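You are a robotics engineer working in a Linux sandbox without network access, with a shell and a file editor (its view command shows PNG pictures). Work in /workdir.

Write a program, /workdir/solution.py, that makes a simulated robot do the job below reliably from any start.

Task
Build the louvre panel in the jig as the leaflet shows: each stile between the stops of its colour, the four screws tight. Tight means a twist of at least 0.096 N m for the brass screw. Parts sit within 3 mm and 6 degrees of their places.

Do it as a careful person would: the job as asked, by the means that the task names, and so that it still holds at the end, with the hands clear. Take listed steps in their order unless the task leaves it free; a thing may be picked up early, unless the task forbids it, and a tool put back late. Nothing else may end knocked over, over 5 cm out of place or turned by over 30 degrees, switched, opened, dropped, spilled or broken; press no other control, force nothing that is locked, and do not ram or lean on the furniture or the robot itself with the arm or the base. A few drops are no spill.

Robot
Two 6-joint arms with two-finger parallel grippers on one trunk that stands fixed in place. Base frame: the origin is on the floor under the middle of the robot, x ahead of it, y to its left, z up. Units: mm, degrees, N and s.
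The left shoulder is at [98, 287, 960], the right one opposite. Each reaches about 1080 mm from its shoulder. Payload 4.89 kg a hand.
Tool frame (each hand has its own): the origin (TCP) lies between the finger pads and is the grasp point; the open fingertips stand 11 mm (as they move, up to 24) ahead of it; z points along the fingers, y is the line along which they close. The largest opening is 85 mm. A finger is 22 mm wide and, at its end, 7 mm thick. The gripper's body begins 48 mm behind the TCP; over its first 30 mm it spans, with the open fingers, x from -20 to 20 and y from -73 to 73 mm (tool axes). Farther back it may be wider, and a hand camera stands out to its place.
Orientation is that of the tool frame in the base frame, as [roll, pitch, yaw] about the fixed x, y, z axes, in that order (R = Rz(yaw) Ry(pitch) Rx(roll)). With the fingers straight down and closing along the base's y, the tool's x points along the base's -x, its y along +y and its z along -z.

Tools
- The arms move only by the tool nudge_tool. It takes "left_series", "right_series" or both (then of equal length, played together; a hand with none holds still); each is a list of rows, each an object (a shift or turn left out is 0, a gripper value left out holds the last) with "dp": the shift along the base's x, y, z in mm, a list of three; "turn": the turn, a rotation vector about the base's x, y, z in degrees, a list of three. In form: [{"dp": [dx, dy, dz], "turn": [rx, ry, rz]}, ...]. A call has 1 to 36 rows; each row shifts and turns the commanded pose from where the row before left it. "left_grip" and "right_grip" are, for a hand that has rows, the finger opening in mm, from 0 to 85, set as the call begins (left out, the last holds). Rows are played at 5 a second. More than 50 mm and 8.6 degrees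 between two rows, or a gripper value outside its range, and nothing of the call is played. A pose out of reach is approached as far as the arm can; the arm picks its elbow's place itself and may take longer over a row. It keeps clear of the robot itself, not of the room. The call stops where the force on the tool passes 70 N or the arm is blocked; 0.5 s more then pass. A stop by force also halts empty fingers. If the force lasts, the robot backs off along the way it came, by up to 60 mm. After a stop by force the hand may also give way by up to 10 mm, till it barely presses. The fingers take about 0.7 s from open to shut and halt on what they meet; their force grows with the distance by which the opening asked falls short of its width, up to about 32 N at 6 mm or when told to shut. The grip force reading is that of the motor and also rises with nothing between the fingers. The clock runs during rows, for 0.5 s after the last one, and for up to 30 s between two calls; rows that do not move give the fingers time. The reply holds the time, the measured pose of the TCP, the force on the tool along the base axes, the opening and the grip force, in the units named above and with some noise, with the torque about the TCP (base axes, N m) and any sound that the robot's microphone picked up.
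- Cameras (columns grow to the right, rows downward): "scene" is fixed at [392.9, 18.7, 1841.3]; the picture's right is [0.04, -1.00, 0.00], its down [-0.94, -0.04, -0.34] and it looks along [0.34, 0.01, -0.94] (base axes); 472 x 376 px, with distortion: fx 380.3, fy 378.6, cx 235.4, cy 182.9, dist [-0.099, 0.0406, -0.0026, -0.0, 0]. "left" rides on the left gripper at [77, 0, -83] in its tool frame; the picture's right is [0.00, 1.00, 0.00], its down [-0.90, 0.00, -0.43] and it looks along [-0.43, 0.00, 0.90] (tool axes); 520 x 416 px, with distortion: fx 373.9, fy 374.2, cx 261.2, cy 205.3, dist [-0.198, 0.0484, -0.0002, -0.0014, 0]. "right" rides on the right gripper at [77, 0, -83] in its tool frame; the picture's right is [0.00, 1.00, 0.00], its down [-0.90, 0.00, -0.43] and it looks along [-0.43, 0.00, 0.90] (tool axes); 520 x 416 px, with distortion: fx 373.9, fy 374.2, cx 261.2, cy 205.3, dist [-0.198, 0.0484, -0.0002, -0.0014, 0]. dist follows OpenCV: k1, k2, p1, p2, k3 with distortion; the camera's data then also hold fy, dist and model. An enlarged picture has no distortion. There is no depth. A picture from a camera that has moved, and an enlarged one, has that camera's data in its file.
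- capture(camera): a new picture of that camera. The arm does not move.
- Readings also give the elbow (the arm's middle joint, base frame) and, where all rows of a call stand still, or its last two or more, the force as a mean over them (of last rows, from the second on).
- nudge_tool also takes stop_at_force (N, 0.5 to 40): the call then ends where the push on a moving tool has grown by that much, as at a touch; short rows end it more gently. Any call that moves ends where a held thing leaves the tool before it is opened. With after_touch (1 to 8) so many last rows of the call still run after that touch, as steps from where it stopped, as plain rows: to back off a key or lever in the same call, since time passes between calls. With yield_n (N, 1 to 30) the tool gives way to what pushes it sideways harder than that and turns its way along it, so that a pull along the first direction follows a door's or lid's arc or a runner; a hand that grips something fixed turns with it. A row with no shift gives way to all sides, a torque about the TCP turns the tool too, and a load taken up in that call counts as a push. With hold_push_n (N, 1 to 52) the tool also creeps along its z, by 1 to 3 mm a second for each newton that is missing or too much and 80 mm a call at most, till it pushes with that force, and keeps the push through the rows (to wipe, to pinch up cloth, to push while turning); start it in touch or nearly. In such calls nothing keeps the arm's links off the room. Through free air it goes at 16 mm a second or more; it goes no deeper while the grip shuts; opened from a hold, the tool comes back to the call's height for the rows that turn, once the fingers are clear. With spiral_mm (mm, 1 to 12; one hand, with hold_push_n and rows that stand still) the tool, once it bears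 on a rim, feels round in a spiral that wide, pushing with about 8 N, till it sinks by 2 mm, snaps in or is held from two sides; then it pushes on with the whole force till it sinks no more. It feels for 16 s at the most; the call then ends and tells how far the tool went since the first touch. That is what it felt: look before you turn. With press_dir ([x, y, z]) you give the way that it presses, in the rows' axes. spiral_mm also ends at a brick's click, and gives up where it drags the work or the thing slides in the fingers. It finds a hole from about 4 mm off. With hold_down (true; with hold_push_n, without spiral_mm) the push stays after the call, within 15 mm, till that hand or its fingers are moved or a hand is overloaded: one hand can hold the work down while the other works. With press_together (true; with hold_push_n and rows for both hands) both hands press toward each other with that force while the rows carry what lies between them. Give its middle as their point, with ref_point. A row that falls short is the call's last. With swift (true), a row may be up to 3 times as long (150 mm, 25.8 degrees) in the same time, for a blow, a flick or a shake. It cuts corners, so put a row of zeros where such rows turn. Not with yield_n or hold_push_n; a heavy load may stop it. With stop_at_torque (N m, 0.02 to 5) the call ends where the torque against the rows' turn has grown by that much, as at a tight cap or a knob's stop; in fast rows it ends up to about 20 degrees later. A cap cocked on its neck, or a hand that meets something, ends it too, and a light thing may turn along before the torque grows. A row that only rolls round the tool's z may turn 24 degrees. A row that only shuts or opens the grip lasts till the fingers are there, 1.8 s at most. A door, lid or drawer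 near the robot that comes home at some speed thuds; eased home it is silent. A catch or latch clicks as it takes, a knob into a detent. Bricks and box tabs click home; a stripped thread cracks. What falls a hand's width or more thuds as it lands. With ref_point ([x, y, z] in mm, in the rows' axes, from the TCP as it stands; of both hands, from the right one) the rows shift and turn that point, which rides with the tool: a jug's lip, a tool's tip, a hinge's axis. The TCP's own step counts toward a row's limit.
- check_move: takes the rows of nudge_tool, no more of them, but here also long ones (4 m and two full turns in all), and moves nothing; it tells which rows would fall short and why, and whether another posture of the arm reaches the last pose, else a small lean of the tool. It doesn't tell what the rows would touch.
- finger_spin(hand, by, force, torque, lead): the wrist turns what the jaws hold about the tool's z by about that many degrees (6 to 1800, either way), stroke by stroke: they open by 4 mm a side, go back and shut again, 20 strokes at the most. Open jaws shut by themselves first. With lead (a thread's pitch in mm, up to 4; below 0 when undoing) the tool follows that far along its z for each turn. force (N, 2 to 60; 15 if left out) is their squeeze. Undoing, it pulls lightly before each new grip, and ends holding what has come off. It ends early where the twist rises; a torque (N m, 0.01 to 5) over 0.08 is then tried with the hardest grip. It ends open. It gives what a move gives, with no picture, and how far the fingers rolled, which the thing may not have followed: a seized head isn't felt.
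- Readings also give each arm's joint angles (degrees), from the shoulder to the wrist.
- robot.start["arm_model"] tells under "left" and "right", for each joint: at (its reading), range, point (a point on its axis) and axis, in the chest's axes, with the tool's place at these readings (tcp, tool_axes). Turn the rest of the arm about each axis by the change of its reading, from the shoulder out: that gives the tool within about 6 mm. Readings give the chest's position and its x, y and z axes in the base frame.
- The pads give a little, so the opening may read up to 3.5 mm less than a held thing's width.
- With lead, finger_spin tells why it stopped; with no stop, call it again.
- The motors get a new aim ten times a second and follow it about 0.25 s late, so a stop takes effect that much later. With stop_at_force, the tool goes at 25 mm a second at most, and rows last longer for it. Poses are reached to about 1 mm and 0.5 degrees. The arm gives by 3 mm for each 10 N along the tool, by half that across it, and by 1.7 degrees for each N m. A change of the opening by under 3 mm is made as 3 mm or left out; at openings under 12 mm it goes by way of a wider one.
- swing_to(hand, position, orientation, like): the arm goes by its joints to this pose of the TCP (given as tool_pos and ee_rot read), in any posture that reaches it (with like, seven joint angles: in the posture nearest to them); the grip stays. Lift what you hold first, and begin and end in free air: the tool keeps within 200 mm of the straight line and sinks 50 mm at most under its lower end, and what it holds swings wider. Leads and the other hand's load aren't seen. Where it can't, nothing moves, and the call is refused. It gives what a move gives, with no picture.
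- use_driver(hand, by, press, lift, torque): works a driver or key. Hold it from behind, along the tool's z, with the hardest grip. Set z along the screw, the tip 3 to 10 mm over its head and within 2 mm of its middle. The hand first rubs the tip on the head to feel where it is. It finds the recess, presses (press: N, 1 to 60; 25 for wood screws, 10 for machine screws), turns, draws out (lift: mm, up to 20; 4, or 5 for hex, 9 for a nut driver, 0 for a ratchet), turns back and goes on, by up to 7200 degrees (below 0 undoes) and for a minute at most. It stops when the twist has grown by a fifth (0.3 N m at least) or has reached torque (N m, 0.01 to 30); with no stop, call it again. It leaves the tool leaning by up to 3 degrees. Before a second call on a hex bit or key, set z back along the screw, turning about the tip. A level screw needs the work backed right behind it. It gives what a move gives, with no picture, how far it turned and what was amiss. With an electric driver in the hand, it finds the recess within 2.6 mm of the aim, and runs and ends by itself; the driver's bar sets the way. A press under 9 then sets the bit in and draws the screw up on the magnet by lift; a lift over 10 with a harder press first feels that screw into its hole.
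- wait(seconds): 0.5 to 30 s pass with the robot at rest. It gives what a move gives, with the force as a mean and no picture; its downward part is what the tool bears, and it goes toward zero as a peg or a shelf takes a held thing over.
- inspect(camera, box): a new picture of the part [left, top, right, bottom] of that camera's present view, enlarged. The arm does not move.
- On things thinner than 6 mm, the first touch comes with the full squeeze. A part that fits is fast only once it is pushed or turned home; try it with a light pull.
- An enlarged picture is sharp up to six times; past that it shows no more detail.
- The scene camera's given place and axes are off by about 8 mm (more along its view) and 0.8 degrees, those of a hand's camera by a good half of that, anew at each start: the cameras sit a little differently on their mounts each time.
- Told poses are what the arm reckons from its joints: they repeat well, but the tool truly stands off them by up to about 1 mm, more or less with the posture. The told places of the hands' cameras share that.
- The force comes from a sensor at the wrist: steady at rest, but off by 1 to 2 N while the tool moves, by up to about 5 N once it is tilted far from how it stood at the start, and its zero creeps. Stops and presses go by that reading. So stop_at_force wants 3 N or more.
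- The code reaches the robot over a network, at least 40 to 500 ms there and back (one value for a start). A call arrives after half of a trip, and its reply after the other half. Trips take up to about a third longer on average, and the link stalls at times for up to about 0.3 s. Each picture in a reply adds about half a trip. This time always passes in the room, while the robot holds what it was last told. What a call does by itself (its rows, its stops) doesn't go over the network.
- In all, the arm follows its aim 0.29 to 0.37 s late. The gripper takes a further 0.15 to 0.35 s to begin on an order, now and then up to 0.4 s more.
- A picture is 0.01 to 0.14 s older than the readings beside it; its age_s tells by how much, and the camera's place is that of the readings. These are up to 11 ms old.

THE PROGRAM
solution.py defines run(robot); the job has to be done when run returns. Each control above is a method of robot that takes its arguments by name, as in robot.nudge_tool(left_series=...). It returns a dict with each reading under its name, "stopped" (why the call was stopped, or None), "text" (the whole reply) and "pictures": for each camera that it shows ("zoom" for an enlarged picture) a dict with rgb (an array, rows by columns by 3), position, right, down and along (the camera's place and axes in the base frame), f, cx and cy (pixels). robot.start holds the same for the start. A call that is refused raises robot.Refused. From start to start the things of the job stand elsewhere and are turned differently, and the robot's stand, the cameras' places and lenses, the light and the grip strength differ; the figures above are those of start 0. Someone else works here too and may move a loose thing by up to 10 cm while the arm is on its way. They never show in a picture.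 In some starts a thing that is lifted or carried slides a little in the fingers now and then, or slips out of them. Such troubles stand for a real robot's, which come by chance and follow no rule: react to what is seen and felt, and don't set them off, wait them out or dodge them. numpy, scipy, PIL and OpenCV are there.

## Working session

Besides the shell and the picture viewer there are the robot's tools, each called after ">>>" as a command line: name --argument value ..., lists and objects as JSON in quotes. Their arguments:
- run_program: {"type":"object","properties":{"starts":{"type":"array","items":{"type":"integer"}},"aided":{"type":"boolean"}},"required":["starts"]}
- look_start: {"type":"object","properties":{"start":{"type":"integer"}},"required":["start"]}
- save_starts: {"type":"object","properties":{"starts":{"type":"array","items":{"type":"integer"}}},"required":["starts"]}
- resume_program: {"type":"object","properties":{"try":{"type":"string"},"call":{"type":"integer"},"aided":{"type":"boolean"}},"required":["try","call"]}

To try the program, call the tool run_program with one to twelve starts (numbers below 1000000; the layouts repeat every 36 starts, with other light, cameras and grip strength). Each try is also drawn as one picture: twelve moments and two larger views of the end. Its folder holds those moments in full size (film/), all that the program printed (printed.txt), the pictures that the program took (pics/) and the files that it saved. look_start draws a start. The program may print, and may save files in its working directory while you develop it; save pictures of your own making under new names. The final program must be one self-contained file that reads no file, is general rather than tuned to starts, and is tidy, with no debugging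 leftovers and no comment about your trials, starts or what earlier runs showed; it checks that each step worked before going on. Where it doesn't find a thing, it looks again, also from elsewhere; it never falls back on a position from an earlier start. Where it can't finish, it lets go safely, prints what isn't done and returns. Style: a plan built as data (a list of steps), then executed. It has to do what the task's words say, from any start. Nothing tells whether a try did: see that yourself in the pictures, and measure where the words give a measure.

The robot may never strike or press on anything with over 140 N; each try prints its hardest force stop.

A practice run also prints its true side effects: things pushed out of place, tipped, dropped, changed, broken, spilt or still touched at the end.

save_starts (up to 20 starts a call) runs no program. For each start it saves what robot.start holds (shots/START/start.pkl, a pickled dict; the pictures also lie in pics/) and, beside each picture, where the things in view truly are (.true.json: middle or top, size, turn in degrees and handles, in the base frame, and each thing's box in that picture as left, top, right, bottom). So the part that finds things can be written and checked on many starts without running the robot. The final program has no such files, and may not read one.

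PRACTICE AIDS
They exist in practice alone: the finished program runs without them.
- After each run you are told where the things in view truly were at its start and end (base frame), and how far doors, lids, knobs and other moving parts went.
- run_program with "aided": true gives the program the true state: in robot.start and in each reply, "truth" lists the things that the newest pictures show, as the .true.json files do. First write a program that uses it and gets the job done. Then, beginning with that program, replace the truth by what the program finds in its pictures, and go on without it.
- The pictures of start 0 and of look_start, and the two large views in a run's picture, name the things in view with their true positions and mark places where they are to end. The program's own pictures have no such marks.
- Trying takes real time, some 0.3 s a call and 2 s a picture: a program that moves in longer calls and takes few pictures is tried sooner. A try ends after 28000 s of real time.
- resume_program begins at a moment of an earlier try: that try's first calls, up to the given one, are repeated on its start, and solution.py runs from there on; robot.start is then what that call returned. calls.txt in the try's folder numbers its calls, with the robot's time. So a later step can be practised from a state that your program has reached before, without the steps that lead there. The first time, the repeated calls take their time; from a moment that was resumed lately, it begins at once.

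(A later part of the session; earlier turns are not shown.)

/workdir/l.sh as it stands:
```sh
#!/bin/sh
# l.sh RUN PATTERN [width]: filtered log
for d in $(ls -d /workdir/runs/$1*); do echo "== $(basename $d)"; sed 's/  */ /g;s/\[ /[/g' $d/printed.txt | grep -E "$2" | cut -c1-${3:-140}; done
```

>>> run_program --starts '[198,203,204,206,207,208,209,210,211,214,215,180]' --aided true

```text
start 198: the program ran to its end; ended at 1702 s after 910 calls; force stops 0; side effects: none; picture: runs/057_start198/film.png
truly, at the start (base frame, mm): red-tipped stile middle [768.0, -202.0, 758.0], turned -2.0 degrees; louvre rail middle [759.0, -500.0, 758.0], turned -97.0 degrees; cover bead middle [820.0, -342.0, 754.0], turned -8.0 degrees; blue-tipped stile middle [839.0, -274.0, 758.0], turned 0.0 degrees; louvre rail middle [764.0, -594.0, 758.0], turned 106.0 degrees; cover bead middle [811.0, -403.0, 754.0], turned -8.0 degrees; louvre slat middle [744.0, 371.0, 767.0], turned 45.0 degrees; louvre slat middle [744.0, 339.0, 767.0], turned 45.0 degrees; louvre slat middle [743.0, 307.0, 767.0], turned 45.0 degrees; louvre slat middle [743.0, 275.0, 767.0], turned 45.0 degrees; louvre slat middle [743.0, 243.0, 767.0], turned 45.0 degrees; louvre slat middle [742.0, 211.0, 767.0], turned 45.0 degrees; brass screw middle [968.0, 478.0, 743.0], turned 134.0 degrees; brass screw middle [892.0, 312.0, 756.0], turned -93.0 degrees; brass screw middle [889.0, 262.0, 756.0], turned -93.0 degrees; brass screw middle [886.0, 212.0, 756.0], turned -93.0 degrees
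truly, at the end (base frame, mm): red-tipped stile middle [688.0, 0.0, 770.0], turned -90.0 degrees; louvre rail middle [778.0, 120.0, 770.0], turned 90.0 degrees; cover bead middle [688.0, -1.0, 792.0], turned -90.0 degrees; blue-tipped stile middle [868.0, 0.0, 770.0], turned -90.0 degrees; louvre rail middle [778.0, -120.0, 770.0], turned 90.0 degrees; cover bead middle [868.0, 0.0, 792.0], turned 90.0 degrees; louvre slat middle [778.0, 48.0, 771.0], turned -90.0 degrees; louvre slat middle [778.0, -48.0, 771.0], turned -90.0 degrees; louvre slat middle [778.0, 16.0, 771.0], turned -90.0 degrees; louvre slat middle [778.0, 80.0, 771.0], turned -90.0 degrees; louvre slat middle [778.0, -80.0, 771.0], turned -90.0 degrees; louvre slat middle [778.0, -16.0, 771.0], turned -90.0 degrees; brass screw middle [683.0, -70.0, 788.0], turned 98.0 degrees; cross screwdriver middle [701.0, 470.0, 841.0], turned 11.0 degrees; electric cross screwdriver middle [780.0, 485.0, 899.0], turned 11.0 degrees; way bar (green end pushed in: it drives in; red: o middle [783.0, 480.0, 848.0], slid to 5.0 (shut -5.0, open 5.0)
truly, parts that move: way bar (green end pushed in: it drives in; red: o slides from -5 (shut) to 5 (open) mm: 5 at the start, 5 to 5 on the way, 5 at the end; electric cross screwdriver shaft turns from 0 (shut) to 360 (open) degrees: -3921.5 at the start, -7725.1 to -3921.5 on the way, -7725.1 at the end

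start 203: the program ran to its end; ended at 1642 s after 906 calls; force stops 0; side effects: none; picture: runs/057_start203/film.png
truly, at the start (base frame, mm): red-tipped stile middle [804.0, -223.0, 758.0], turned -2.0 degrees; louvre rail middle [737.0, -484.0, 758.0], turned -95.0 degrees; cover bead middle [769.0, -346.0, 754.0], turned 5.0 degrees; blue-tipped stile middle [774.0, -281.0, 758.0], turned -1.0 degrees; louvre rail middle [794.0, -568.0, 758.0], turned -74.0 degrees; cover bead middle [774.0, -407.0, 754.0], turned 5.0 degrees; louvre slat middle [722.0, 374.0, 767.0], turned -135.0 degrees; louvre slat middle [724.0, 342.0, 767.0], turned -135.0 degrees; louvre slat middle [726.0, 310.0, 767.0], turned -135.0 degrees; louvre slat middle [728.0, 278.0, 767.0], turned -135.0 degrees; louvre slat middle [730.0, 246.0, 767.0], turned -90.0 degrees; louvre slat middle [732.0, 214.0, 767.0], turned -135.0 degrees; brass screw middle [859.0, 403.0, 743.0], turned 12.0 degrees; brass screw middle [927.0, 339.0, 756.0], turned -94.0 degrees; brass screw middle [924.0, 289.0, 756.0], turned -94.0 degrees; cross screwdriver middle [827.0, 495.0, 841.0], turned 36.0 degrees
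truly, at the end (base frame, mm): red-tipped stile middle [688.0, -1.0, 770.0], turned -90.0 degrees; louvre rail middle [779.0, 120.0, 770.0], turned 90.0 degrees; cover bead middle [689.0, -1.0, 792.0], turned -90.0 degrees; blue-tipped stile middle [868.0, 0.0, 770.0], turned -90.0 degrees; louvre rail middle [777.0, -120.0, 770.0], turned -90.0 degrees; cover bead middle [868.0, 0.0, 792.0], turned 90.0 degrees; louvre slat middle [778.0, 16.0, 771.0], turned -90.0 degrees; louvre slat middle [778.0, -16.0, 771.0], turned -90.0 degrees; louvre slat middle [778.0, 48.0, 771.0], turned -90.0 degrees; louvre slat middle [778.0, 80.0, 771.0], turned -90.0 degrees; louvre slat middle [778.0, -48.0, 771.0], turned -90.0 degrees; louvre slat middle [778.0, -80.0, 771.0], turned -90.0 degrees; brass screw middle [683.0, -71.0, 788.0], turned -102.0 degrees; cross screwdriver middle [826.0, 494.0, 841.0], turned 36.0 degrees; slat comb middle [727.0, 294.0, 751.0], turned -86.0 degrees; bead rest middle [772.0, -379.0, 745.0], turned -85.0 degrees
truly, parts that move: way bar (green end pushed in: it drives in; red: o slides from -5 (shut) to 5 (open) mm: 5 at the start, 5 to 5 on the way, 5 at the end; electric cross screwdriver shaft turns from 0 (shut) to 360 (open) degrees: -7740.5 at the start, -7740.5 to -7740.5 on the way, -7740.5 at the end

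start 204: the program ran to its end; ended at 1850 s after 871 calls; force stops 0; side effects: none; picture: runs/057_start204/film.png
truly, at the start (base frame, mm): red-tipped stile middle [829.0, -271.0, 758.0], turned -3.0 degrees; louvre rail middle [765.0, -527.0, 758.0], turned -92.0 degrees; cover bead middle [823.0, -392.0, 754.0], turned 2.0 degrees; blue-tipped stile middle [846.0, -329.0, 758.0], turned 2.0 degrees; louvre rail middle [905.0, -585.0, 758.0], turned -88.0 degrees; cover bead middle [861.0, -471.0, 754.0], turned -178.0 degrees; louvre slat middle [757.0, 338.0, 767.0], turned 0.0 degrees; louvre slat middle [760.0, 306.0, 767.0], turned 0.0 degrees; louvre slat middle [762.0, 274.0, 767.0], turned 0.0 degrees; louvre slat middle [764.0, 242.0, 767.0], turned 0.0 degrees; louvre slat middle [767.0, 210.0, 767.0], turned 0.0 degrees; louvre slat middle [769.0, 178.0, 767.0], turned 0.0 degrees; brass screw middle [909.0, 370.0, 756.0], turned -78.0 degrees; brass screw middle [920.0, 321.0, 756.0], turned -78.0 degrees; brass screw middle [931.0, 272.0, 756.0], turned -78.0 degrees; brass screw middle [941.0, 223.0, 756.0], turned -78.0 degrees
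truly, at the end (base frame, mm): red-tipped stile middle [738.0, -50.0, 770.0], turned -90.0 degrees; louvre rail middle [828.0, 70.0, 770.0], turned -90.0 degrees; cover bead middle [917.0, -50.0, 792.0], turned 90.0 degrees; blue-tipped stile middle [918.0, -51.0, 770.0], turned -90.0 degrees; louvre rail middle [828.0, -170.0, 770.0], turned -90.0 degrees; cover bead middle [738.0, -49.0, 792.0], turned -90.0 degrees; louvre slat middle [828.0, -34.0, 771.0], turned -90.0 degrees; louvre slat middle [828.0, -98.0, 771.0], turned -90.0 degrees; louvre slat middle [828.0, -2.0, 771.0], turned -90.0 degrees; louvre slat middle [828.0, 30.0, 771.0], turned -90.0 degrees; louvre slat middle [828.0, -66.0, 771.0], turned -90.0 degrees; louvre slat middle [828.0, -130.0, 771.0], turned -90.0 degrees; brass screw middle [733.0, -120.0, 788.0], turned 110.0 degrees; brass screw middle [923.0, 19.0, 788.0], turned -156.0 degrees; cross screwdriver middle [808.0, 473.0, 841.0], turned 7.0 degrees; electric cross screwdriver middle [892.0, 482.0, 899.0], turned 7.0 degrees
truly, parts that move: way bar (green end pushed in: it drives in; red: o slides from -5 (shut) to 5 (open) mm: 5 at the start, 5 to 5 on the way, 5 at the end; electric cross screwdriver shaft turns from 0 (shut) to 360 (open) degrees: -0 at the start, -7780.1 to -0 on the way, -7780 at the end

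start 206: the program ran to its end; ended at 1733 s after 984 calls; force stops 0; side effects: none; picture: runs/057_start206/film.png
truly, at the start (base frame, mm): red-tipped stile middle [811.0, -276.0, 758.0], turned -2.0 degrees; louvre rail middle [852.0, -561.0, 758.0], turned 97.0 degrees; cover bead middle [833.0, -397.0, 754.0], turned 6.0 degrees; blue-tipped stile middle [829.0, -334.0, 758.0], turned 0.0 degrees; louvre rail middle [886.0, -633.0, 758.0], turned -79.0 degrees; cover bead middle [798.0, -462.0, 754.0], turned 3.0 degrees; louvre slat middle [730.0, 321.0, 767.0], turned 90.0 degrees; louvre slat middle [729.0, 289.0, 767.0], turned 90.0 degrees; louvre slat middle [727.0, 257.0, 767.0], turned 90.0 degrees; louvre slat middle [726.0, 225.0, 767.0], turned 90.0 degrees; louvre slat middle [724.0, 193.0, 767.0], turned 90.0 degrees; louvre slat middle [723.0, 161.0, 767.0], turned 90.0 degrees; brass screw middle [872.0, 337.0, 756.0], turned -85.0 degrees; brass screw middle [876.0, 287.0, 756.0], turned -85.0 degrees; brass screw middle [881.0, 237.0, 756.0], turned -85.0 degrees; brass screw middle [885.0, 187.0, 756.0], turned -85.0 degrees
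truly, at the end (base frame, mm): red-tipped stile middle [688.0, -50.0, 770.0], turned -90.0 degrees; louvre rail middle [778.0, 70.0, 770.0], turned 90.0 degrees; cover bead middle [868.0, -50.0, 792.0], turned 90.0 degrees; blue-tipped stile middle [868.0, -50.0, 770.0], turned -90.0 degrees; louvre rail middle [778.0, -170.0, 770.0], turned -90.0 degrees; cover bead middle [688.0, -50.0, 792.0], turned -90.0 degrees; louvre slat middle [778.0, -66.0, 771.0], turned -90.0 degrees; louvre slat middle [778.0, -98.0, 771.0], turned -90.0 degrees; louvre slat middle [778.0, 30.0, 771.0], turned -90.0 degrees; louvre slat middle [778.0, -2.0, 771.0], turned -90.0 degrees; louvre slat middle [778.0, -34.0, 771.0], turned -90.0 degrees; louvre slat middle [778.0, -130.0, 771.0], turned -90.0 degrees; brass screw middle [683.0, -120.0, 788.0], turned 132.0 degrees; brass screw middle [873.0, 20.0, 788.0], turned -142.0 degrees; cross screwdriver middle [718.0, 467.0, 841.0], turned -19.0 degrees; electric cross screwdriver middle [798.0, 438.0, 899.0], turned -19.0 degrees
truly, parts that move: way bar (green end pushed in: it drives in; red: o slides from -5 (shut) to 5 (open) mm: 5 at the start, 5 to 5 on the way, 5 at the end; electric cross screwdriver shaft turns from 0 (shut) to 360 (open) degrees: -0 at the start, -7742.6 to -0 on the way, -7742.6 at the end

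start 207: the program ran to its end; ended at 1568 s after 884 calls; force stops 0; side effects: none; picture: runs/057_start207/film.png
truly, at the start (base frame, mm): red-tipped stile middle [856.0, -282.0, 758.0], turned -4.0 degrees; louvre rail middle [790.0, -546.0, 758.0], turned -83.0 degrees; cover bead middle [779.0, -398.0, 754.0], turned 1.0 degrees; blue-tipped stile middle [839.0, -343.0, 758.0], turned -179.0 degrees; louvre rail middle [689.0, -679.0, 758.0], turned 28.0 degrees; cover bead middle [825.0, -463.0, 751.0], turned 6.0 degrees; louvre slat middle [714.0, 317.0, 767.0], turned 180.0 degrees; louvre slat middle [714.0, 285.0, 767.0], turned 180.0 degrees; louvre slat middle [714.0, 253.0, 767.0], turned 180.0 degrees; louvre slat middle [713.0, 221.0, 767.0], turned 180.0 degrees; louvre slat middle [713.0, 189.0, 767.0], turned 180.0 degrees; louvre slat middle [713.0, 157.0, 767.0], turned 180.0 degrees; brass screw middle [952.0, 392.0, 743.0], turned 64.0 degrees; brass screw middle [896.0, 267.0, 756.0], turned -104.0 degrees; brass screw middle [884.0, 218.0, 756.0], turned -104.0 degrees; brass screw middle [872.0, 170.0, 756.0], turned -104.0 degrees
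truly, at the end (base frame, mm): red-tipped stile middle [688.0, -50.0, 770.0], turned -90.0 degrees; louvre rail middle [779.0, 69.0, 770.0], turned -90.0 degrees; cover bead middle [689.0, -51.0, 792.0], turned -91.0 degrees; blue-tipped stile middle [868.0, -51.0, 770.0], turned -90.0 degrees; louvre rail middle [777.0, -171.0, 770.0], turned -90.0 degrees; cover bead middle [868.0, -51.0, 792.0], turned 90.0 degrees; louvre slat middle [778.0, -66.0, 771.0], turned -90.0 degrees; louvre slat middle [778.0, -130.0, 771.0], turned -90.0 degrees; louvre slat middle [778.0, -2.0, 771.0], turned -90.0 degrees; louvre slat middle [778.0, 30.0, 771.0], turned -90.0 degrees; louvre slat middle [778.0, -98.0, 771.0], turned -90.0 degrees; louvre slat middle [778.0, -34.0, 771.0], turned -90.0 degrees; brass screw middle [683.0, -120.0, 788.0], turned -174.0 degrees; brass screw middle [873.0, 19.0, 788.0], turned 145.0 degrees; cross screwdriver middle [693.0, 446.0, 841.0], turned 21.0 degrees; electric cross screwdriver middle [774.0, 475.0, 899.0], turned 34.0 degrees
truly, parts that move: electric cross screwdriver shaft turns from 0 (shut) to 360 (open) degrees: -758.4 at the start, -8560.2 to -758.4 on the way, -8560.2 at the end; way bar (green end pushed in: it drives in; red: o slides from -5 (shut) to 5 (open) mm: 5 at the start, 5 to 5 on the way, 5 at the end

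start 208: the program ran to its end; ended at 1728 s after 859 calls; force stops 0; side effects: none; picture: runs/057_start208/film.png
truly, at the start (base frame, mm): red-tipped stile middle [764.0, -273.0, 758.0], turned -1.0 degrees; louvre rail middle [779.0, -536.0, 758.0], turned -86.0 degrees; cover bead middle [776.0, -388.0, 754.0], turned -6.0 degrees; blue-tipped stile middle [827.0, -322.0, 758.0], turned 0.0 degrees; louvre rail middle [838.0, -627.0, 758.0], turned -93.0 degrees; cover bead middle [769.0, -450.0, 754.0], turned -6.0 degrees; louvre slat middle [718.0, 341.0, 767.0], turned 14.0 degrees; louvre slat middle [723.0, 309.0, 767.0], turned 14.0 degrees; louvre slat middle [727.0, 278.0, 767.0], turned 90.0 degrees; louvre slat middle [732.0, 246.0, 767.0], turned 14.0 degrees; louvre slat middle [736.0, 214.0, 767.0], turned 27.0 degrees; louvre slat middle [741.0, 183.0, 767.0], turned 90.0 degrees; brass screw middle [882.0, 361.0, 743.0], turned 137.0 degrees; brass screw middle [918.0, 247.0, 756.0], turned -82.0 degrees; brass screw middle [924.0, 198.0, 756.0], turned -82.0 degrees; brass screw middle [931.0, 148.0, 756.0], turned -82.0 degrees
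truly, at the end (base frame, mm): red-tipped stile middle [688.0, -50.0, 770.0], turned -90.0 degrees; louvre rail middle [778.0, 70.0, 770.0], turned -90.0 degrees; cover bead middle [688.0, -49.0, 792.0], turned -90.0 degrees; blue-tipped stile middle [868.0, -50.0, 770.0], turned -90.0 degrees; louvre rail middle [778.0, -170.0, 770.0], turned 90.0 degrees; cover bead middle [868.0, -50.0, 792.0], turned 90.0 degrees; louvre slat middle [778.0, -34.0, 771.0], turned -90.0 degrees; louvre slat middle [778.0, -2.0, 771.0], turned -90.0 degrees; louvre slat middle [778.0, -66.0, 771.0], turned -90.0 degrees; louvre slat middle [778.0, 30.0, 771.0], turned -90.0 degrees; louvre slat middle [778.0, -130.0, 771.0], turned -90.0 degrees; louvre slat middle [778.0, -98.0, 771.0], turned -90.0 degrees; brass screw middle [683.0, -120.0, 788.0], turned 108.0 degrees; brass screw middle [873.0, 20.0, 788.0], turned 125.0 degrees; cross screwdriver middle [718.0, 424.0, 841.0], turned 1.0 degrees; electric cross screwdriver middle [799.0, 424.0, 899.0], turned 0.0 degrees
truly, parts that move: electric cross screwdriver shaft turns from 0 (shut) to 360 (open) degrees: -0 at the start, -7710.1 to -0 on the way, -7710.1 at the end; way bar (green end pushed in: it drives in; red: o slides from -5 (shut) to 5 (open) mm: 5 at the start, 5 to 5 on the way, 5 at the end

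start 209: the program ran to its end; ended at 1952 s after 1053 calls; force stops 0; side effects: lv tools power is still touched; picture: runs/057_start209/film.png
truly, at the start (base frame, mm): red-tipped stile middle [763.0, -267.0, 758.0], turned -176.0 degrees; louvre rail middle [713.0, -529.0, 758.0], turned 95.0 degrees; cover bead middle [757.0, -399.0, 754.0], turned -2.0 degrees; blue-tipped stile middle [791.0, -336.0, 758.0], turned 2.0 degrees; louvre rail middle [800.0, -626.0, 758.0], turned 119.0 degrees; cover bead middle [754.0, -461.0, 754.0], turned -2.0 degrees; louvre slat middle [713.0, 326.0, 767.0], turned 0.0 degrees; louvre slat middle [715.0, 294.0, 767.0], turned 0.0 degrees; louvre slat middle [716.0, 262.0, 767.0], turned 0.0 degrees; louvre slat middle [718.0, 230.0, 767.0], turned 0.0 degrees; louvre slat middle [719.0, 198.0, 767.0], turned 0.0 degrees; louvre slat middle [720.0, 166.0, 767.0], turned 0.0 degrees; brass screw middle [894.0, 282.0, 743.0], turned 15.0 degrees; brass screw middle [954.0, 287.0, 756.0], turned -88.0 degrees; brass screw middle [955.0, 237.0, 756.0], turned -88.0 degrees; brass screw middle [957.0, 187.0, 756.0], turned -88.0 degrees
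truly, at the end (base frame, mm): red-tipped stile middle [688.0, -51.0, 770.0], turned -90.0 degrees; cover bead middle [868.0, -50.0, 792.0], turned 90.0 degrees; blue-tipped stile middle [868.0, -50.0, 770.0], turned -90.0 degrees; louvre rail middle [778.0, -170.0, 770.0], turned 90.0 degrees; cover bead middle [689.0, -52.0, 792.0], turned -90.0 degrees; louvre slat middle [778.0, -66.0, 771.0], turned -90.0 degrees; louvre slat middle [778.0, -130.0, 771.0], turned -90.0 degrees; louvre slat middle [778.0, -2.0, 771.0], turned -90.0 degrees; louvre slat middle [778.0, 30.0, 771.0], turned -90.0 degrees; louvre slat middle [778.0, -98.0, 771.0], turned -90.0 degrees; louvre slat middle [778.0, -34.0, 771.0], turned -90.0 degrees; brass screw middle [683.0, -121.0, 788.0], turned 89.0 degrees; brass screw middle [873.0, 20.0, 788.0], turned 118.0 degrees; electric cross screwdriver middle [683.0, -121.0, 982.0], turned 141.0 degrees; way bar (green end pushed in: it drives in; red: o middle [686.0, -117.0, 931.0], slid to 5.0 (shut -5.0, open 5.0); electric cross screwdriver shaft middle [683.0, -121.0, 878.0], turned to -5817.6 degrees (shut 0.0, open 360.0)
truly, parts that move: way bar (green end pushed in: it drives in; red: o slides from -5 (shut) to 5 (open) mm: 5 at the start, 5 to 5 on the way, 5 at the end; electric cross screwdriver shaft turns from 0 (shut) to 360 (open) degrees: -5817.6 at the start, -5817.6 to -5817.6 on the way, -5817.6 at the end

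start 210: the program ran to its end; ended at 1414 s after 788 calls; force stops 0; side effects: none; picture: runs/057_start210/film.png
truly, at the start (base frame, mm): red-tipped stile middle [760.0, -264.0, 758.0], turned 6.0 degrees; louvre rail middle [859.0, -571.0, 758.0], turned -85.0 degrees; cover bead middle [791.0, -409.0, 754.0], turned 0.0 degrees; blue-tipped stile middle [783.0, -327.0, 758.0], turned 0.0 degrees; louvre rail middle [733.0, -646.0, 758.0], turned -98.0 degrees; cover bead middle [791.0, -471.0, 754.0], turned 0.0 degrees; louvre slat middle [721.0, 322.0, 767.0], turned -90.0 degrees; louvre slat middle [724.0, 290.0, 767.0], turned -90.0 degrees; louvre slat middle [727.0, 258.0, 767.0], turned 7.0 degrees; louvre slat middle [730.0, 226.0, 767.0], turned -90.0 degrees; louvre slat middle [733.0, 194.0, 767.0], turned -90.0 degrees; louvre slat middle [736.0, 163.0, 767.0], turned 14.0 degrees; brass screw middle [875.0, 344.0, 756.0], turned -91.0 degrees; brass screw middle [874.0, 294.0, 756.0], turned -91.0 degrees; brass screw middle [873.0, 244.0, 756.0], turned -91.0 degrees; brass screw middle [872.0, 194.0, 756.0], turned -91.0 degrees
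truly, at the end (base frame, mm): red-tipped stile middle [688.0, -51.0, 770.0], turned -90.0 degrees; louvre rail middle [778.0, -170.0, 770.0], turned -90.0 degrees; cover bead middle [689.0, -51.0, 792.0], turned -90.0 degrees; blue-tipped stile middle [868.0, -50.0, 770.0], turned -90.0 degrees; louvre rail middle [779.0, 70.0, 770.0], turned 90.0 degrees; cover bead middle [868.0, -50.0, 792.0], turned 90.0 degrees; louvre slat middle [778.0, -130.0, 771.0], turned -90.0 degrees; louvre slat middle [778.0, -66.0, 771.0], turned -90.0 degrees; louvre slat middle [778.0, -2.0, 771.0], turned -90.0 degrees; louvre slat middle [778.0, 30.0, 771.0], turned -90.0 degrees; louvre slat middle [778.0, -34.0, 771.0], turned -90.0 degrees; louvre slat middle [778.0, -98.0, 771.0], turned -90.0 degrees; brass screw middle [683.0, -120.0, 788.0], turned -171.0 degrees; brass screw middle [873.0, 20.0, 788.0], turned 128.0 degrees; cross screwdriver middle [781.0, 445.0, 841.0], turned 25.0 degrees; electric cross screwdriver middle [855.0, 478.0, 899.0], turned 25.0 degrees
truly, parts that move: way bar (green end pushed in: it drives in; red: o slides from -5 (shut) to 5 (open) mm: 5 at the start, 5 to 5 on the way, 5 at the end; electric cross screwdriver shaft turns from 0 (shut) to 360 (open) degrees: -3934.5 at the start, -7799 to -3934.5 on the way, -7799 at the end

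start 211: the program ran to its end; ended at 1743 s after 860 calls; force stops 0; side effects: none; picture: runs/057_start211/film.png
truly, at the start (base frame, mm): red-tipped stile middle [837.0, -256.0, 758.0], turned -9.0 degrees; louvre rail middle [866.0, -524.0, 758.0], turned -90.0 degrees; cover bead middle [783.0, -392.0, 754.0], turned 0.0 degrees; blue-tipped stile middle [770.0, -334.0, 758.0], turned 1.0 degrees; louvre rail middle [862.0, -605.0, 758.0], turned -102.0 degrees; cover bead middle [783.0, -454.0, 754.0], turned 0.0 degrees; louvre slat middle [707.0, 327.0, 767.0], turned 45.0 degrees; louvre slat middle [712.0, 296.0, 767.0], turned 45.0 degrees; louvre slat middle [717.0, 264.0, 767.0], turned 90.0 degrees; louvre slat middle [722.0, 232.0, 767.0], turned 45.0 degrees; louvre slat middle [727.0, 201.0, 767.0], turned 90.0 degrees; louvre slat middle [732.0, 169.0, 767.0], turned 45.0 degrees; brass screw middle [955.0, 402.0, 743.0], turned -23.0 degrees; brass screw middle [909.0, 280.0, 756.0], turned -52.0 degrees; brass screw middle [939.0, 240.0, 756.0], turned -52.0 degrees; brass screw middle [970.0, 201.0, 756.0], turned -52.0 degrees
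truly, at the end (base frame, mm): red-tipped stile middle [688.0, -50.0, 770.0], turned -90.0 degrees; louvre rail middle [778.0, 70.0, 770.0], turned -90.0 degrees; cover bead middle [688.0, -50.0, 792.0], turned -90.0 degrees; blue-tipped stile middle [868.0, -51.0, 770.0], turned -90.0 degrees; louvre rail middle [777.0, -170.0, 770.0], turned 90.0 degrees; cover bead middle [868.0, -51.0, 792.0], turned 90.0 degrees; louvre slat middle [778.0, -66.0, 771.0], turned -90.0 degrees; louvre slat middle [778.0, -98.0, 771.0], turned -90.0 degrees; louvre slat middle [778.0, 30.0, 771.0], turned -90.0 degrees; louvre slat middle [778.0, -2.0, 771.0], turned -90.0 degrees; louvre slat middle [778.0, -34.0, 771.0], turned -90.0 degrees; louvre slat middle [777.0, -130.0, 771.0], turned -90.0 degrees; brass screw middle [683.0, -120.0, 788.0], turned -175.0 degrees; brass screw middle [873.0, 19.0, 788.0], turned -164.0 degrees; cross screwdriver middle [779.0, 477.0, 841.0], turned -5.0 degrees; electric cross screwdriver middle [863.0, 468.0, 899.0], turned -4.0 degrees
truly, parts that move: way bar (green end pushed in: it drives in; red: o slides from -5 (shut) to 5 (open) mm: 5 at the start, 5 to 5 on the way, 5 at the end; electric cross screwdriver shaft turns from 0 (shut) to 360 (open) degrees: -7706.9 at the start, -7706.9 to -7706.8 on the way, -7706.8 at the end

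start 214: the program ran to its end; ended at 1601 s after 884 calls; force stops 0; side effects: none; picture: runs/057_start214/film.png
truly, at the start (base frame, mm): red-tipped stile middle [836.0, -180.0, 758.0], turned 0.0 degrees; louvre rail middle [749.0, -428.0, 758.0], turned -90.0 degrees; cover bead middle [807.0, -302.0, 754.0], turned 0.0 degrees; blue-tipped stile middle [773.0, -237.0, 758.0], turned 2.0 degrees; louvre rail middle [840.0, -508.0, 758.0], turned -66.0 degrees; cover bead middle [806.0, -364.0, 754.0], turned 0.0 degrees; louvre slat middle [737.0, 451.0, 767.0], turned -72.0 degrees; louvre slat middle [740.0, 419.0, 767.0], turned -72.0 degrees; louvre slat middle [743.0, 388.0, 767.0], turned -72.0 degrees; louvre slat middle [745.0, 356.0, 767.0], turned -114.0 degrees; louvre slat middle [748.0, 324.0, 767.0], turned -72.0 degrees; louvre slat middle [751.0, 292.0, 767.0], turned -72.0 degrees; brass screw middle [870.0, 481.0, 743.0], turned 152.0 degrees; brass screw middle [926.0, 317.0, 756.0], turned -85.0 degrees; brass screw middle [930.0, 268.0, 756.0], turned -85.0 degrees; brass screw middle [839.0, 242.0, 743.0], turned -117.0 degrees
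truly, at the end (base frame, mm): red-tipped stile middle [688.0, 50.0, 770.0], turned -90.0 degrees; louvre rail middle [779.0, 169.0, 770.0], turned 90.0 degrees; cover bead middle [688.0, 49.0, 792.0], turned -90.0 degrees; blue-tipped stile middle [868.0, 50.0, 770.0], turned -90.0 degrees; louvre rail middle [777.0, -70.0, 770.0], turned -90.0 degrees; cover bead middle [868.0, 49.0, 792.0], turned 90.0 degrees; louvre slat middle [778.0, 34.0, 771.0], turned -90.0 degrees; louvre slat middle [778.0, 2.0, 771.0], turned -90.0 degrees; louvre slat middle [778.0, 66.0, 771.0], turned -90.0 degrees; louvre slat middle [778.0, 130.0, 771.0], turned -90.0 degrees; louvre slat middle [778.0, 98.0, 771.0], turned -90.0 degrees; louvre slat middle [778.0, -30.0, 771.0], turned -90.0 degrees; brass screw middle [873.0, -20.0, 788.0], turned 120.0 degrees; cross screwdriver middle [694.0, 560.0, 841.0], turned 25.0 degrees; electric cross screwdriver middle [771.0, 593.0, 899.0], turned 25.0 degrees; way bar (green end pushed in: it drives in; red: o middle [773.0, 590.0, 848.0], slid to 5.0 (shut -5.0, open 5.0)
truly, parts that move: way bar (green end pushed in: it drives in; red: o slides from -5 (shut) to 5 (open) mm: 5 at the start, 5 to 5 on the way, 5 at the end

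start 215: the program ran to its end; ended at 1698 s after 964 calls; force stops 0; side effects: none; picture: runs/057_start215/film.png
truly, at the start (base frame, mm): red-tipped stile middle [812.0, -265.0, 758.0], turned 3.0 degrees; louvre rail middle [750.0, -525.0, 758.0], turned -88.0 degrees; cover bead middle [782.0, -396.0, 754.0], turned -2.0 degrees; blue-tipped stile middle [792.0, -330.0, 758.0], turned 178.0 degrees; louvre rail middle [747.0, -615.0, 758.0], turned -95.0 degrees; cover bead middle [780.0, -458.0, 754.0], turned -2.0 degrees; louvre slat middle [746.0, 356.0, 767.0], turned 90.0 degrees; louvre slat middle [745.0, 324.0, 767.0], turned 90.0 degrees; louvre slat middle [744.0, 292.0, 767.0], turned 90.0 degrees; louvre slat middle [743.0, 260.0, 767.0], turned 90.0 degrees; louvre slat middle [742.0, 228.0, 767.0], turned 90.0 degrees; louvre slat middle [741.0, 196.0, 767.0], turned 90.0 degrees; brass screw middle [954.0, 306.0, 743.0], turned -157.0 degrees; brass screw middle [886.0, 285.0, 756.0], turned -96.0 degrees; brass screw middle [880.0, 236.0, 756.0], turned -96.0 degrees; brass screw middle [874.0, 186.0, 756.0], turned -96.0 degrees
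truly, at the end (base frame, mm): red-tipped stile middle [688.0, -50.0, 770.0], turned -90.0 degrees; louvre rail middle [779.0, 69.0, 770.0], turned -90.0 degrees; cover bead middle [867.0, -51.0, 792.0], turned 90.0 degrees; blue-tipped stile middle [868.0, -51.0, 770.0], turned -90.0 degrees; louvre rail middle [778.0, -171.0, 770.0], turned 90.0 degrees; cover bead middle [688.0, -50.0, 792.0], turned -90.0 degrees; louvre slat middle [778.0, -98.0, 771.0], turned -90.0 degrees; louvre slat middle [778.0, -66.0, 771.0], turned -90.0 degrees; louvre slat middle [778.0, -130.0, 771.0], turned -90.0 degrees; louvre slat middle [778.0, -2.0, 771.0], turned -90.0 degrees; louvre slat middle [778.0, 30.0, 771.0], turned -90.0 degrees; louvre slat middle [778.0, -34.0, 771.0], turned -90.0 degrees; brass screw middle [873.0, 19.0, 788.0], turned 179.0 degrees; brass screw middle [683.0, -120.0, 788.0], turned 94.0 degrees; cross screwdriver middle [719.0, 456.0, 841.0], turned 20.0 degrees; electric cross screwdriver middle [798.0, 482.0, 899.0], turned 20.0 degrees
truly, parts that move: way bar (green end pushed in: it drives in; red: o slides from -5 (shut) to 5 (open) mm: 5 at the start, 5 to 5 on the way, 5 at the end; electric cross screwdriver shaft turns from 0 (shut) to 360 (open) degrees: -7743 at the start, -7743 to -7743 on the way, -7743 at the end

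start 180: the program ran to its end; ended at 320 s after 188 calls; force stops 0; side effects: none; picture: runs/057_start180/film.png
truly, at the start (base frame, mm): red-tipped stile middle [796.0, -178.0, 758.0], turned -1.0 degrees; louvre rail middle [849.0, -435.0, 758.0], turned -84.0 degrees; cover bead middle [757.0, -305.0, 754.0], turned 0.0 degrees; blue-tipped stile middle [808.0, -233.0, 758.0], turned -180.0 degrees; louvre rail middle [729.0, -519.0, 758.0], turned 80.0 degrees; cover bead middle [758.0, -367.0, 754.0], turned 0.0 degrees; louvre slat middle [724.0, 445.0, 767.0], turned -90.0 degrees; louvre slat middle [725.0, 413.0, 767.0], turned -90.0 degrees; louvre slat middle [726.0, 381.0, 767.0], turned -90.0 degrees; louvre slat middle [727.0, 349.0, 767.0], turned -90.0 degrees; louvre slat middle [728.0, 317.0, 767.0], turned -90.0 degrees; louvre slat middle [729.0, 285.0, 767.0], turned -90.0 degrees; brass screw middle [849.0, 411.0, 743.0], turned -167.0 degrees; brass screw middle [909.0, 381.0, 756.0], turned -91.0 degrees; brass screw middle [908.0, 331.0, 756.0], turned -91.0 degrees; brass screw middle [907.0, 281.0, 756.0], turned -91.0 degrees
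truly, at the end (base frame, mm): red-tipped stile middle [859.0, -195.0, 758.0], turned -1.0 degrees; louvre rail middle [849.0, -435.0, 758.0], turned -84.0 degrees; cover bead middle [757.0, -305.0, 754.0], turned 0.0 degrees; blue-tipped stile middle [808.0, -233.0, 758.0], turned -180.0 degrees; louvre rail middle [729.0, -519.0, 758.0], turned 80.0 degrees; cover bead middle [758.0, -367.0, 754.0], turned 0.0 degrees; louvre slat middle [724.0, 445.0, 767.0], turned -90.0 degrees; louvre slat middle [725.0, 413.0, 767.0], turned -90.0 degrees; louvre slat middle [726.0, 381.0, 767.0], turned -90.0 degrees; louvre slat middle [727.0, 349.0, 767.0], turned -90.0 degrees; louvre slat middle [728.0, 317.0, 767.0], turned -90.0 degrees; louvre slat middle [729.0, 285.0, 767.0], turned -90.0 degrees; brass screw middle [849.0, 411.0, 743.0], turned -167.0 degrees; brass screw middle [909.0, 381.0, 756.0], turned -91.0 degrees; brass screw middle [908.0, 331.0, 756.0], turned -91.0 degrees; brass screw middle [907.0, 281.0, 756.0], turned -91.0 degrees
```

```bash
cd /workdir && ls && ./l.sh 057 'TROUBLE|FAILED|Error|LEANT|BACK' 200
```

```text
_x.py
_y.py
_z.py
ba.py
base.py
c1.pkl
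c1.py
c2.py
c3.py
c4.py
c5.py
cal.pkl
cal1.py
dev.py
devlib.py
ed.py
f1.py
f2.py
f3.py
f4.py
fresh.py
l.sh
lying.pkl
m0.pkl
m1.py
m2.py
mk.sh
p.sh
pics
q1.py
q2.py
q3.py
q4.py
q5.py
q6.py
q7.py
q8.py
r.sh
rr.py
runs
sheet.py
shots
show.py
sim_b.py
sim_d.py
sim_f.py
sim_t.py
solution.py
src
src_048
src_053
src_ctx5
src_old
start0
sv.py
sv2.py
t1.py
t2.py
t3.py
t4.py
t5.py
t6.py
t7.py
t8.py
t9.py
th.py
th0.pkl
tst_screws.py
v1.py
v2.py
v3.py
w.sh
x.sh
y.sh
z.sh
== 057_start180
[81 139] TROUBLE lay the red stile the fingers did not close on the red stile None None
[97 165] TROUBLE lay the red stile there is no way to grip the red stile None None
[113 191] TROUBLE lay the red stile there is no way to grip the red stile None None
[138 233] TROUBLE lay the red stile there is no way to grip the red stile None None
[163 276] TROUBLE lay the red stile there is no way to grip the red stile None None
[188 319] TROUBLE lay the red stile there is no way to grip the red stile None None
[188 319] FAILED 3 lay the red stile
== 057_start198
[243 430] TROUBLE fit the right rail the rail 2 does not go down into its place None None
[905 1693] BACK 0 0 [4. -2.1 -2.3] [-0.09 0.35 0.21] [-0.65 -0.01 1.38 -0.05 -0.22 0.12]
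== 057_start203
[605 1102] TROUBLE stand screw 3 in its hole the screw 3 has slipped out of the left hand None None
[638 1168] LEANT the left forearm leant on something, up to 22 N <[927.6 188.5 764.7] r[-179.4 -51.8 -58.4]>
[639 1170] LEANT the left forearm leant on something, up to 22 N <[927.6 187.7 765.2] r[-178.9 -51.9 -58.9]>
[640 1171] LEANT the left forearm leant on something, up to 14 N <[926.9 188.8 775.5] r[-179.4 -51.8 -58.5]>
[833 1516] TROUBLE tighten screw 4 the screw has not been driven home None None
[849 1537] TROUBLE tighten screw 4 the bit and the screw are not to be seen None None
[865 1562] TROUBLE tighten screw 4 the bit and the screw are not to be seen None None
[901 1632] BACK 0 0 [-2. -1. 1.3] [-0.09 0.22 -0.05] [-0.65 0.1 2.08 -0.02 0.29 0.04]
== 057_start204
[720 1516] TROUBLE tighten screw 1 the driver does not show where it was None None
[866 1838] BACK 0 0 [-2.8 -0.8 -0.1] [0.01 0.3 -0.01] [-0.73 -0.12 0.22 -0.02 0.26 0.15]
== 057_start206
[82 136] TROUBLE lay the red stile the fingers did not close on the red stile None None
[676 1191] TROUBLE stand screw 3 in its hole no screw is to be seen None None
[722 1257] TROUBLE stand screw 3 in its hole no screw is to be seen None None
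[779 1345] TROUBLE stand screw 4 in its hole the screw 4 does not show where it was None None
[968 1701] BACK 0 0 [0.2 -1.2 -2.5] [0.02 -0.04 0.08] [0.22 0.1 64.61 -0.17 0.12 -0. ]
[971 1706] BACK -1 0 [-0.2 -1.1 -2.5] [0.04 -0.1 0.01] [0.09 0. 64.61 -0.17 0.12 -0. ]
[975 1711] BACK 1 0 [0.5 -0.9 -2.9] [0.11 -0.03 0.09] [-0.46 -0.4 64.41 -0.17 0.12 -0. ]
[979 1724] BACK 0 1 [-0.7 -0.3 0.7] [-0.21 0.19 0.08] [0.02 -0.67 0.51 -0.24 0.22 -0.03]
== 057_start207
[462 818] TROUBLE slide in slat 6 the slat 6 does not show where it was None None
[687 1208] LEANT the left forearm leant on something, up to 15 N <[952.4 387.9 773.4] r[179.9 -27.9 88.9]>
[688 1210] LEANT the left forearm leant on something, up to 15 N <[952.1 388.4 765.6] r[-179.9 -27.9 88.9]>
[728 1278] TROUBLE tighten screw 1 the electric driver is not where it was None None
[872 1542] BACK 0 0 [0.6 -0.6 -2.7] [0.11 0.03 0.15] [-0.7 0.23 63.52 -0.15 0.18 0.05]
[875 1547] BACK -1 0 [0.7 -0.6 -2.9] [0.2 0. 0.13] [-0. -0.41 63.42 -0.09 0.09 0.05]
[879 1560] BACK 1 0 [-0.9 -0.9 -4.2] [0.13 0.21 0.15] [-0.39 -1.24 0.12 0.13 0. -0. ]
== 057_start208
[854 1718] BACK 0 0 [-1. 0.2 -3.5] [0.01 -0.15 -0.03] [-0.55 -0.21 0.29 -0.04 -0.17 0.18]
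== 057_start209
[656 1166] TROUBLE stand screw 3 in its hole the screw 3 does not show where it was None None
[741 1318] TROUBLE stand screw 4 in its hole no screw is to be seen None None
[784 1385] TROUBLE stand screw 4 in its hole no screw is to be seen None None
[822 1463] TROUBLE stand screw 4 in its hole the screw does not lie where it can be taken None None
[845 1502] TROUBLE stand screw 4 in its hole the screw 4 does not show where it was None None
[883 1580] TROUBLE stand screw 4 in its hole the screw does not lie where it can be taken None None
[951 1762] TROUBLE stand screw 4 in its hole the screw does not lie where it can be taken None None
[951 1762] FAILED 18 stand screw 4 in its hole
KeyError: 'screw 4'
== 057_start210
[783 1406] BACK 0 0 [0.2 -1.9 -2.7] [0.16 0. 0.19] [0.09 0.02 0.11 0.21 0. 0.23]
== 057_start211
[855 1732] BACK 0 0 [-3.5 0.5 -0.8] [-0.33 -0.16 -0.31] [-0.01 0.02 0.83 0.1 0.14 0.17]
== 057_start214
[879 1592] BACK 0 0 [1. -3.3 0.9] [0. 0.43 0.26] [0.48 -0.34 1.11 0.24 0.09 -0.11]
== 057_start215
[263 436] TROUBLE fit the right rail the rail 2 does not go down into its place None None
[959 1690] BACK 0 0 [2.2 1.2 -4.4] [0.27 -0.24 0.03] [0.91 -0.18 -0.04 0.2 -0. 0.19]
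```

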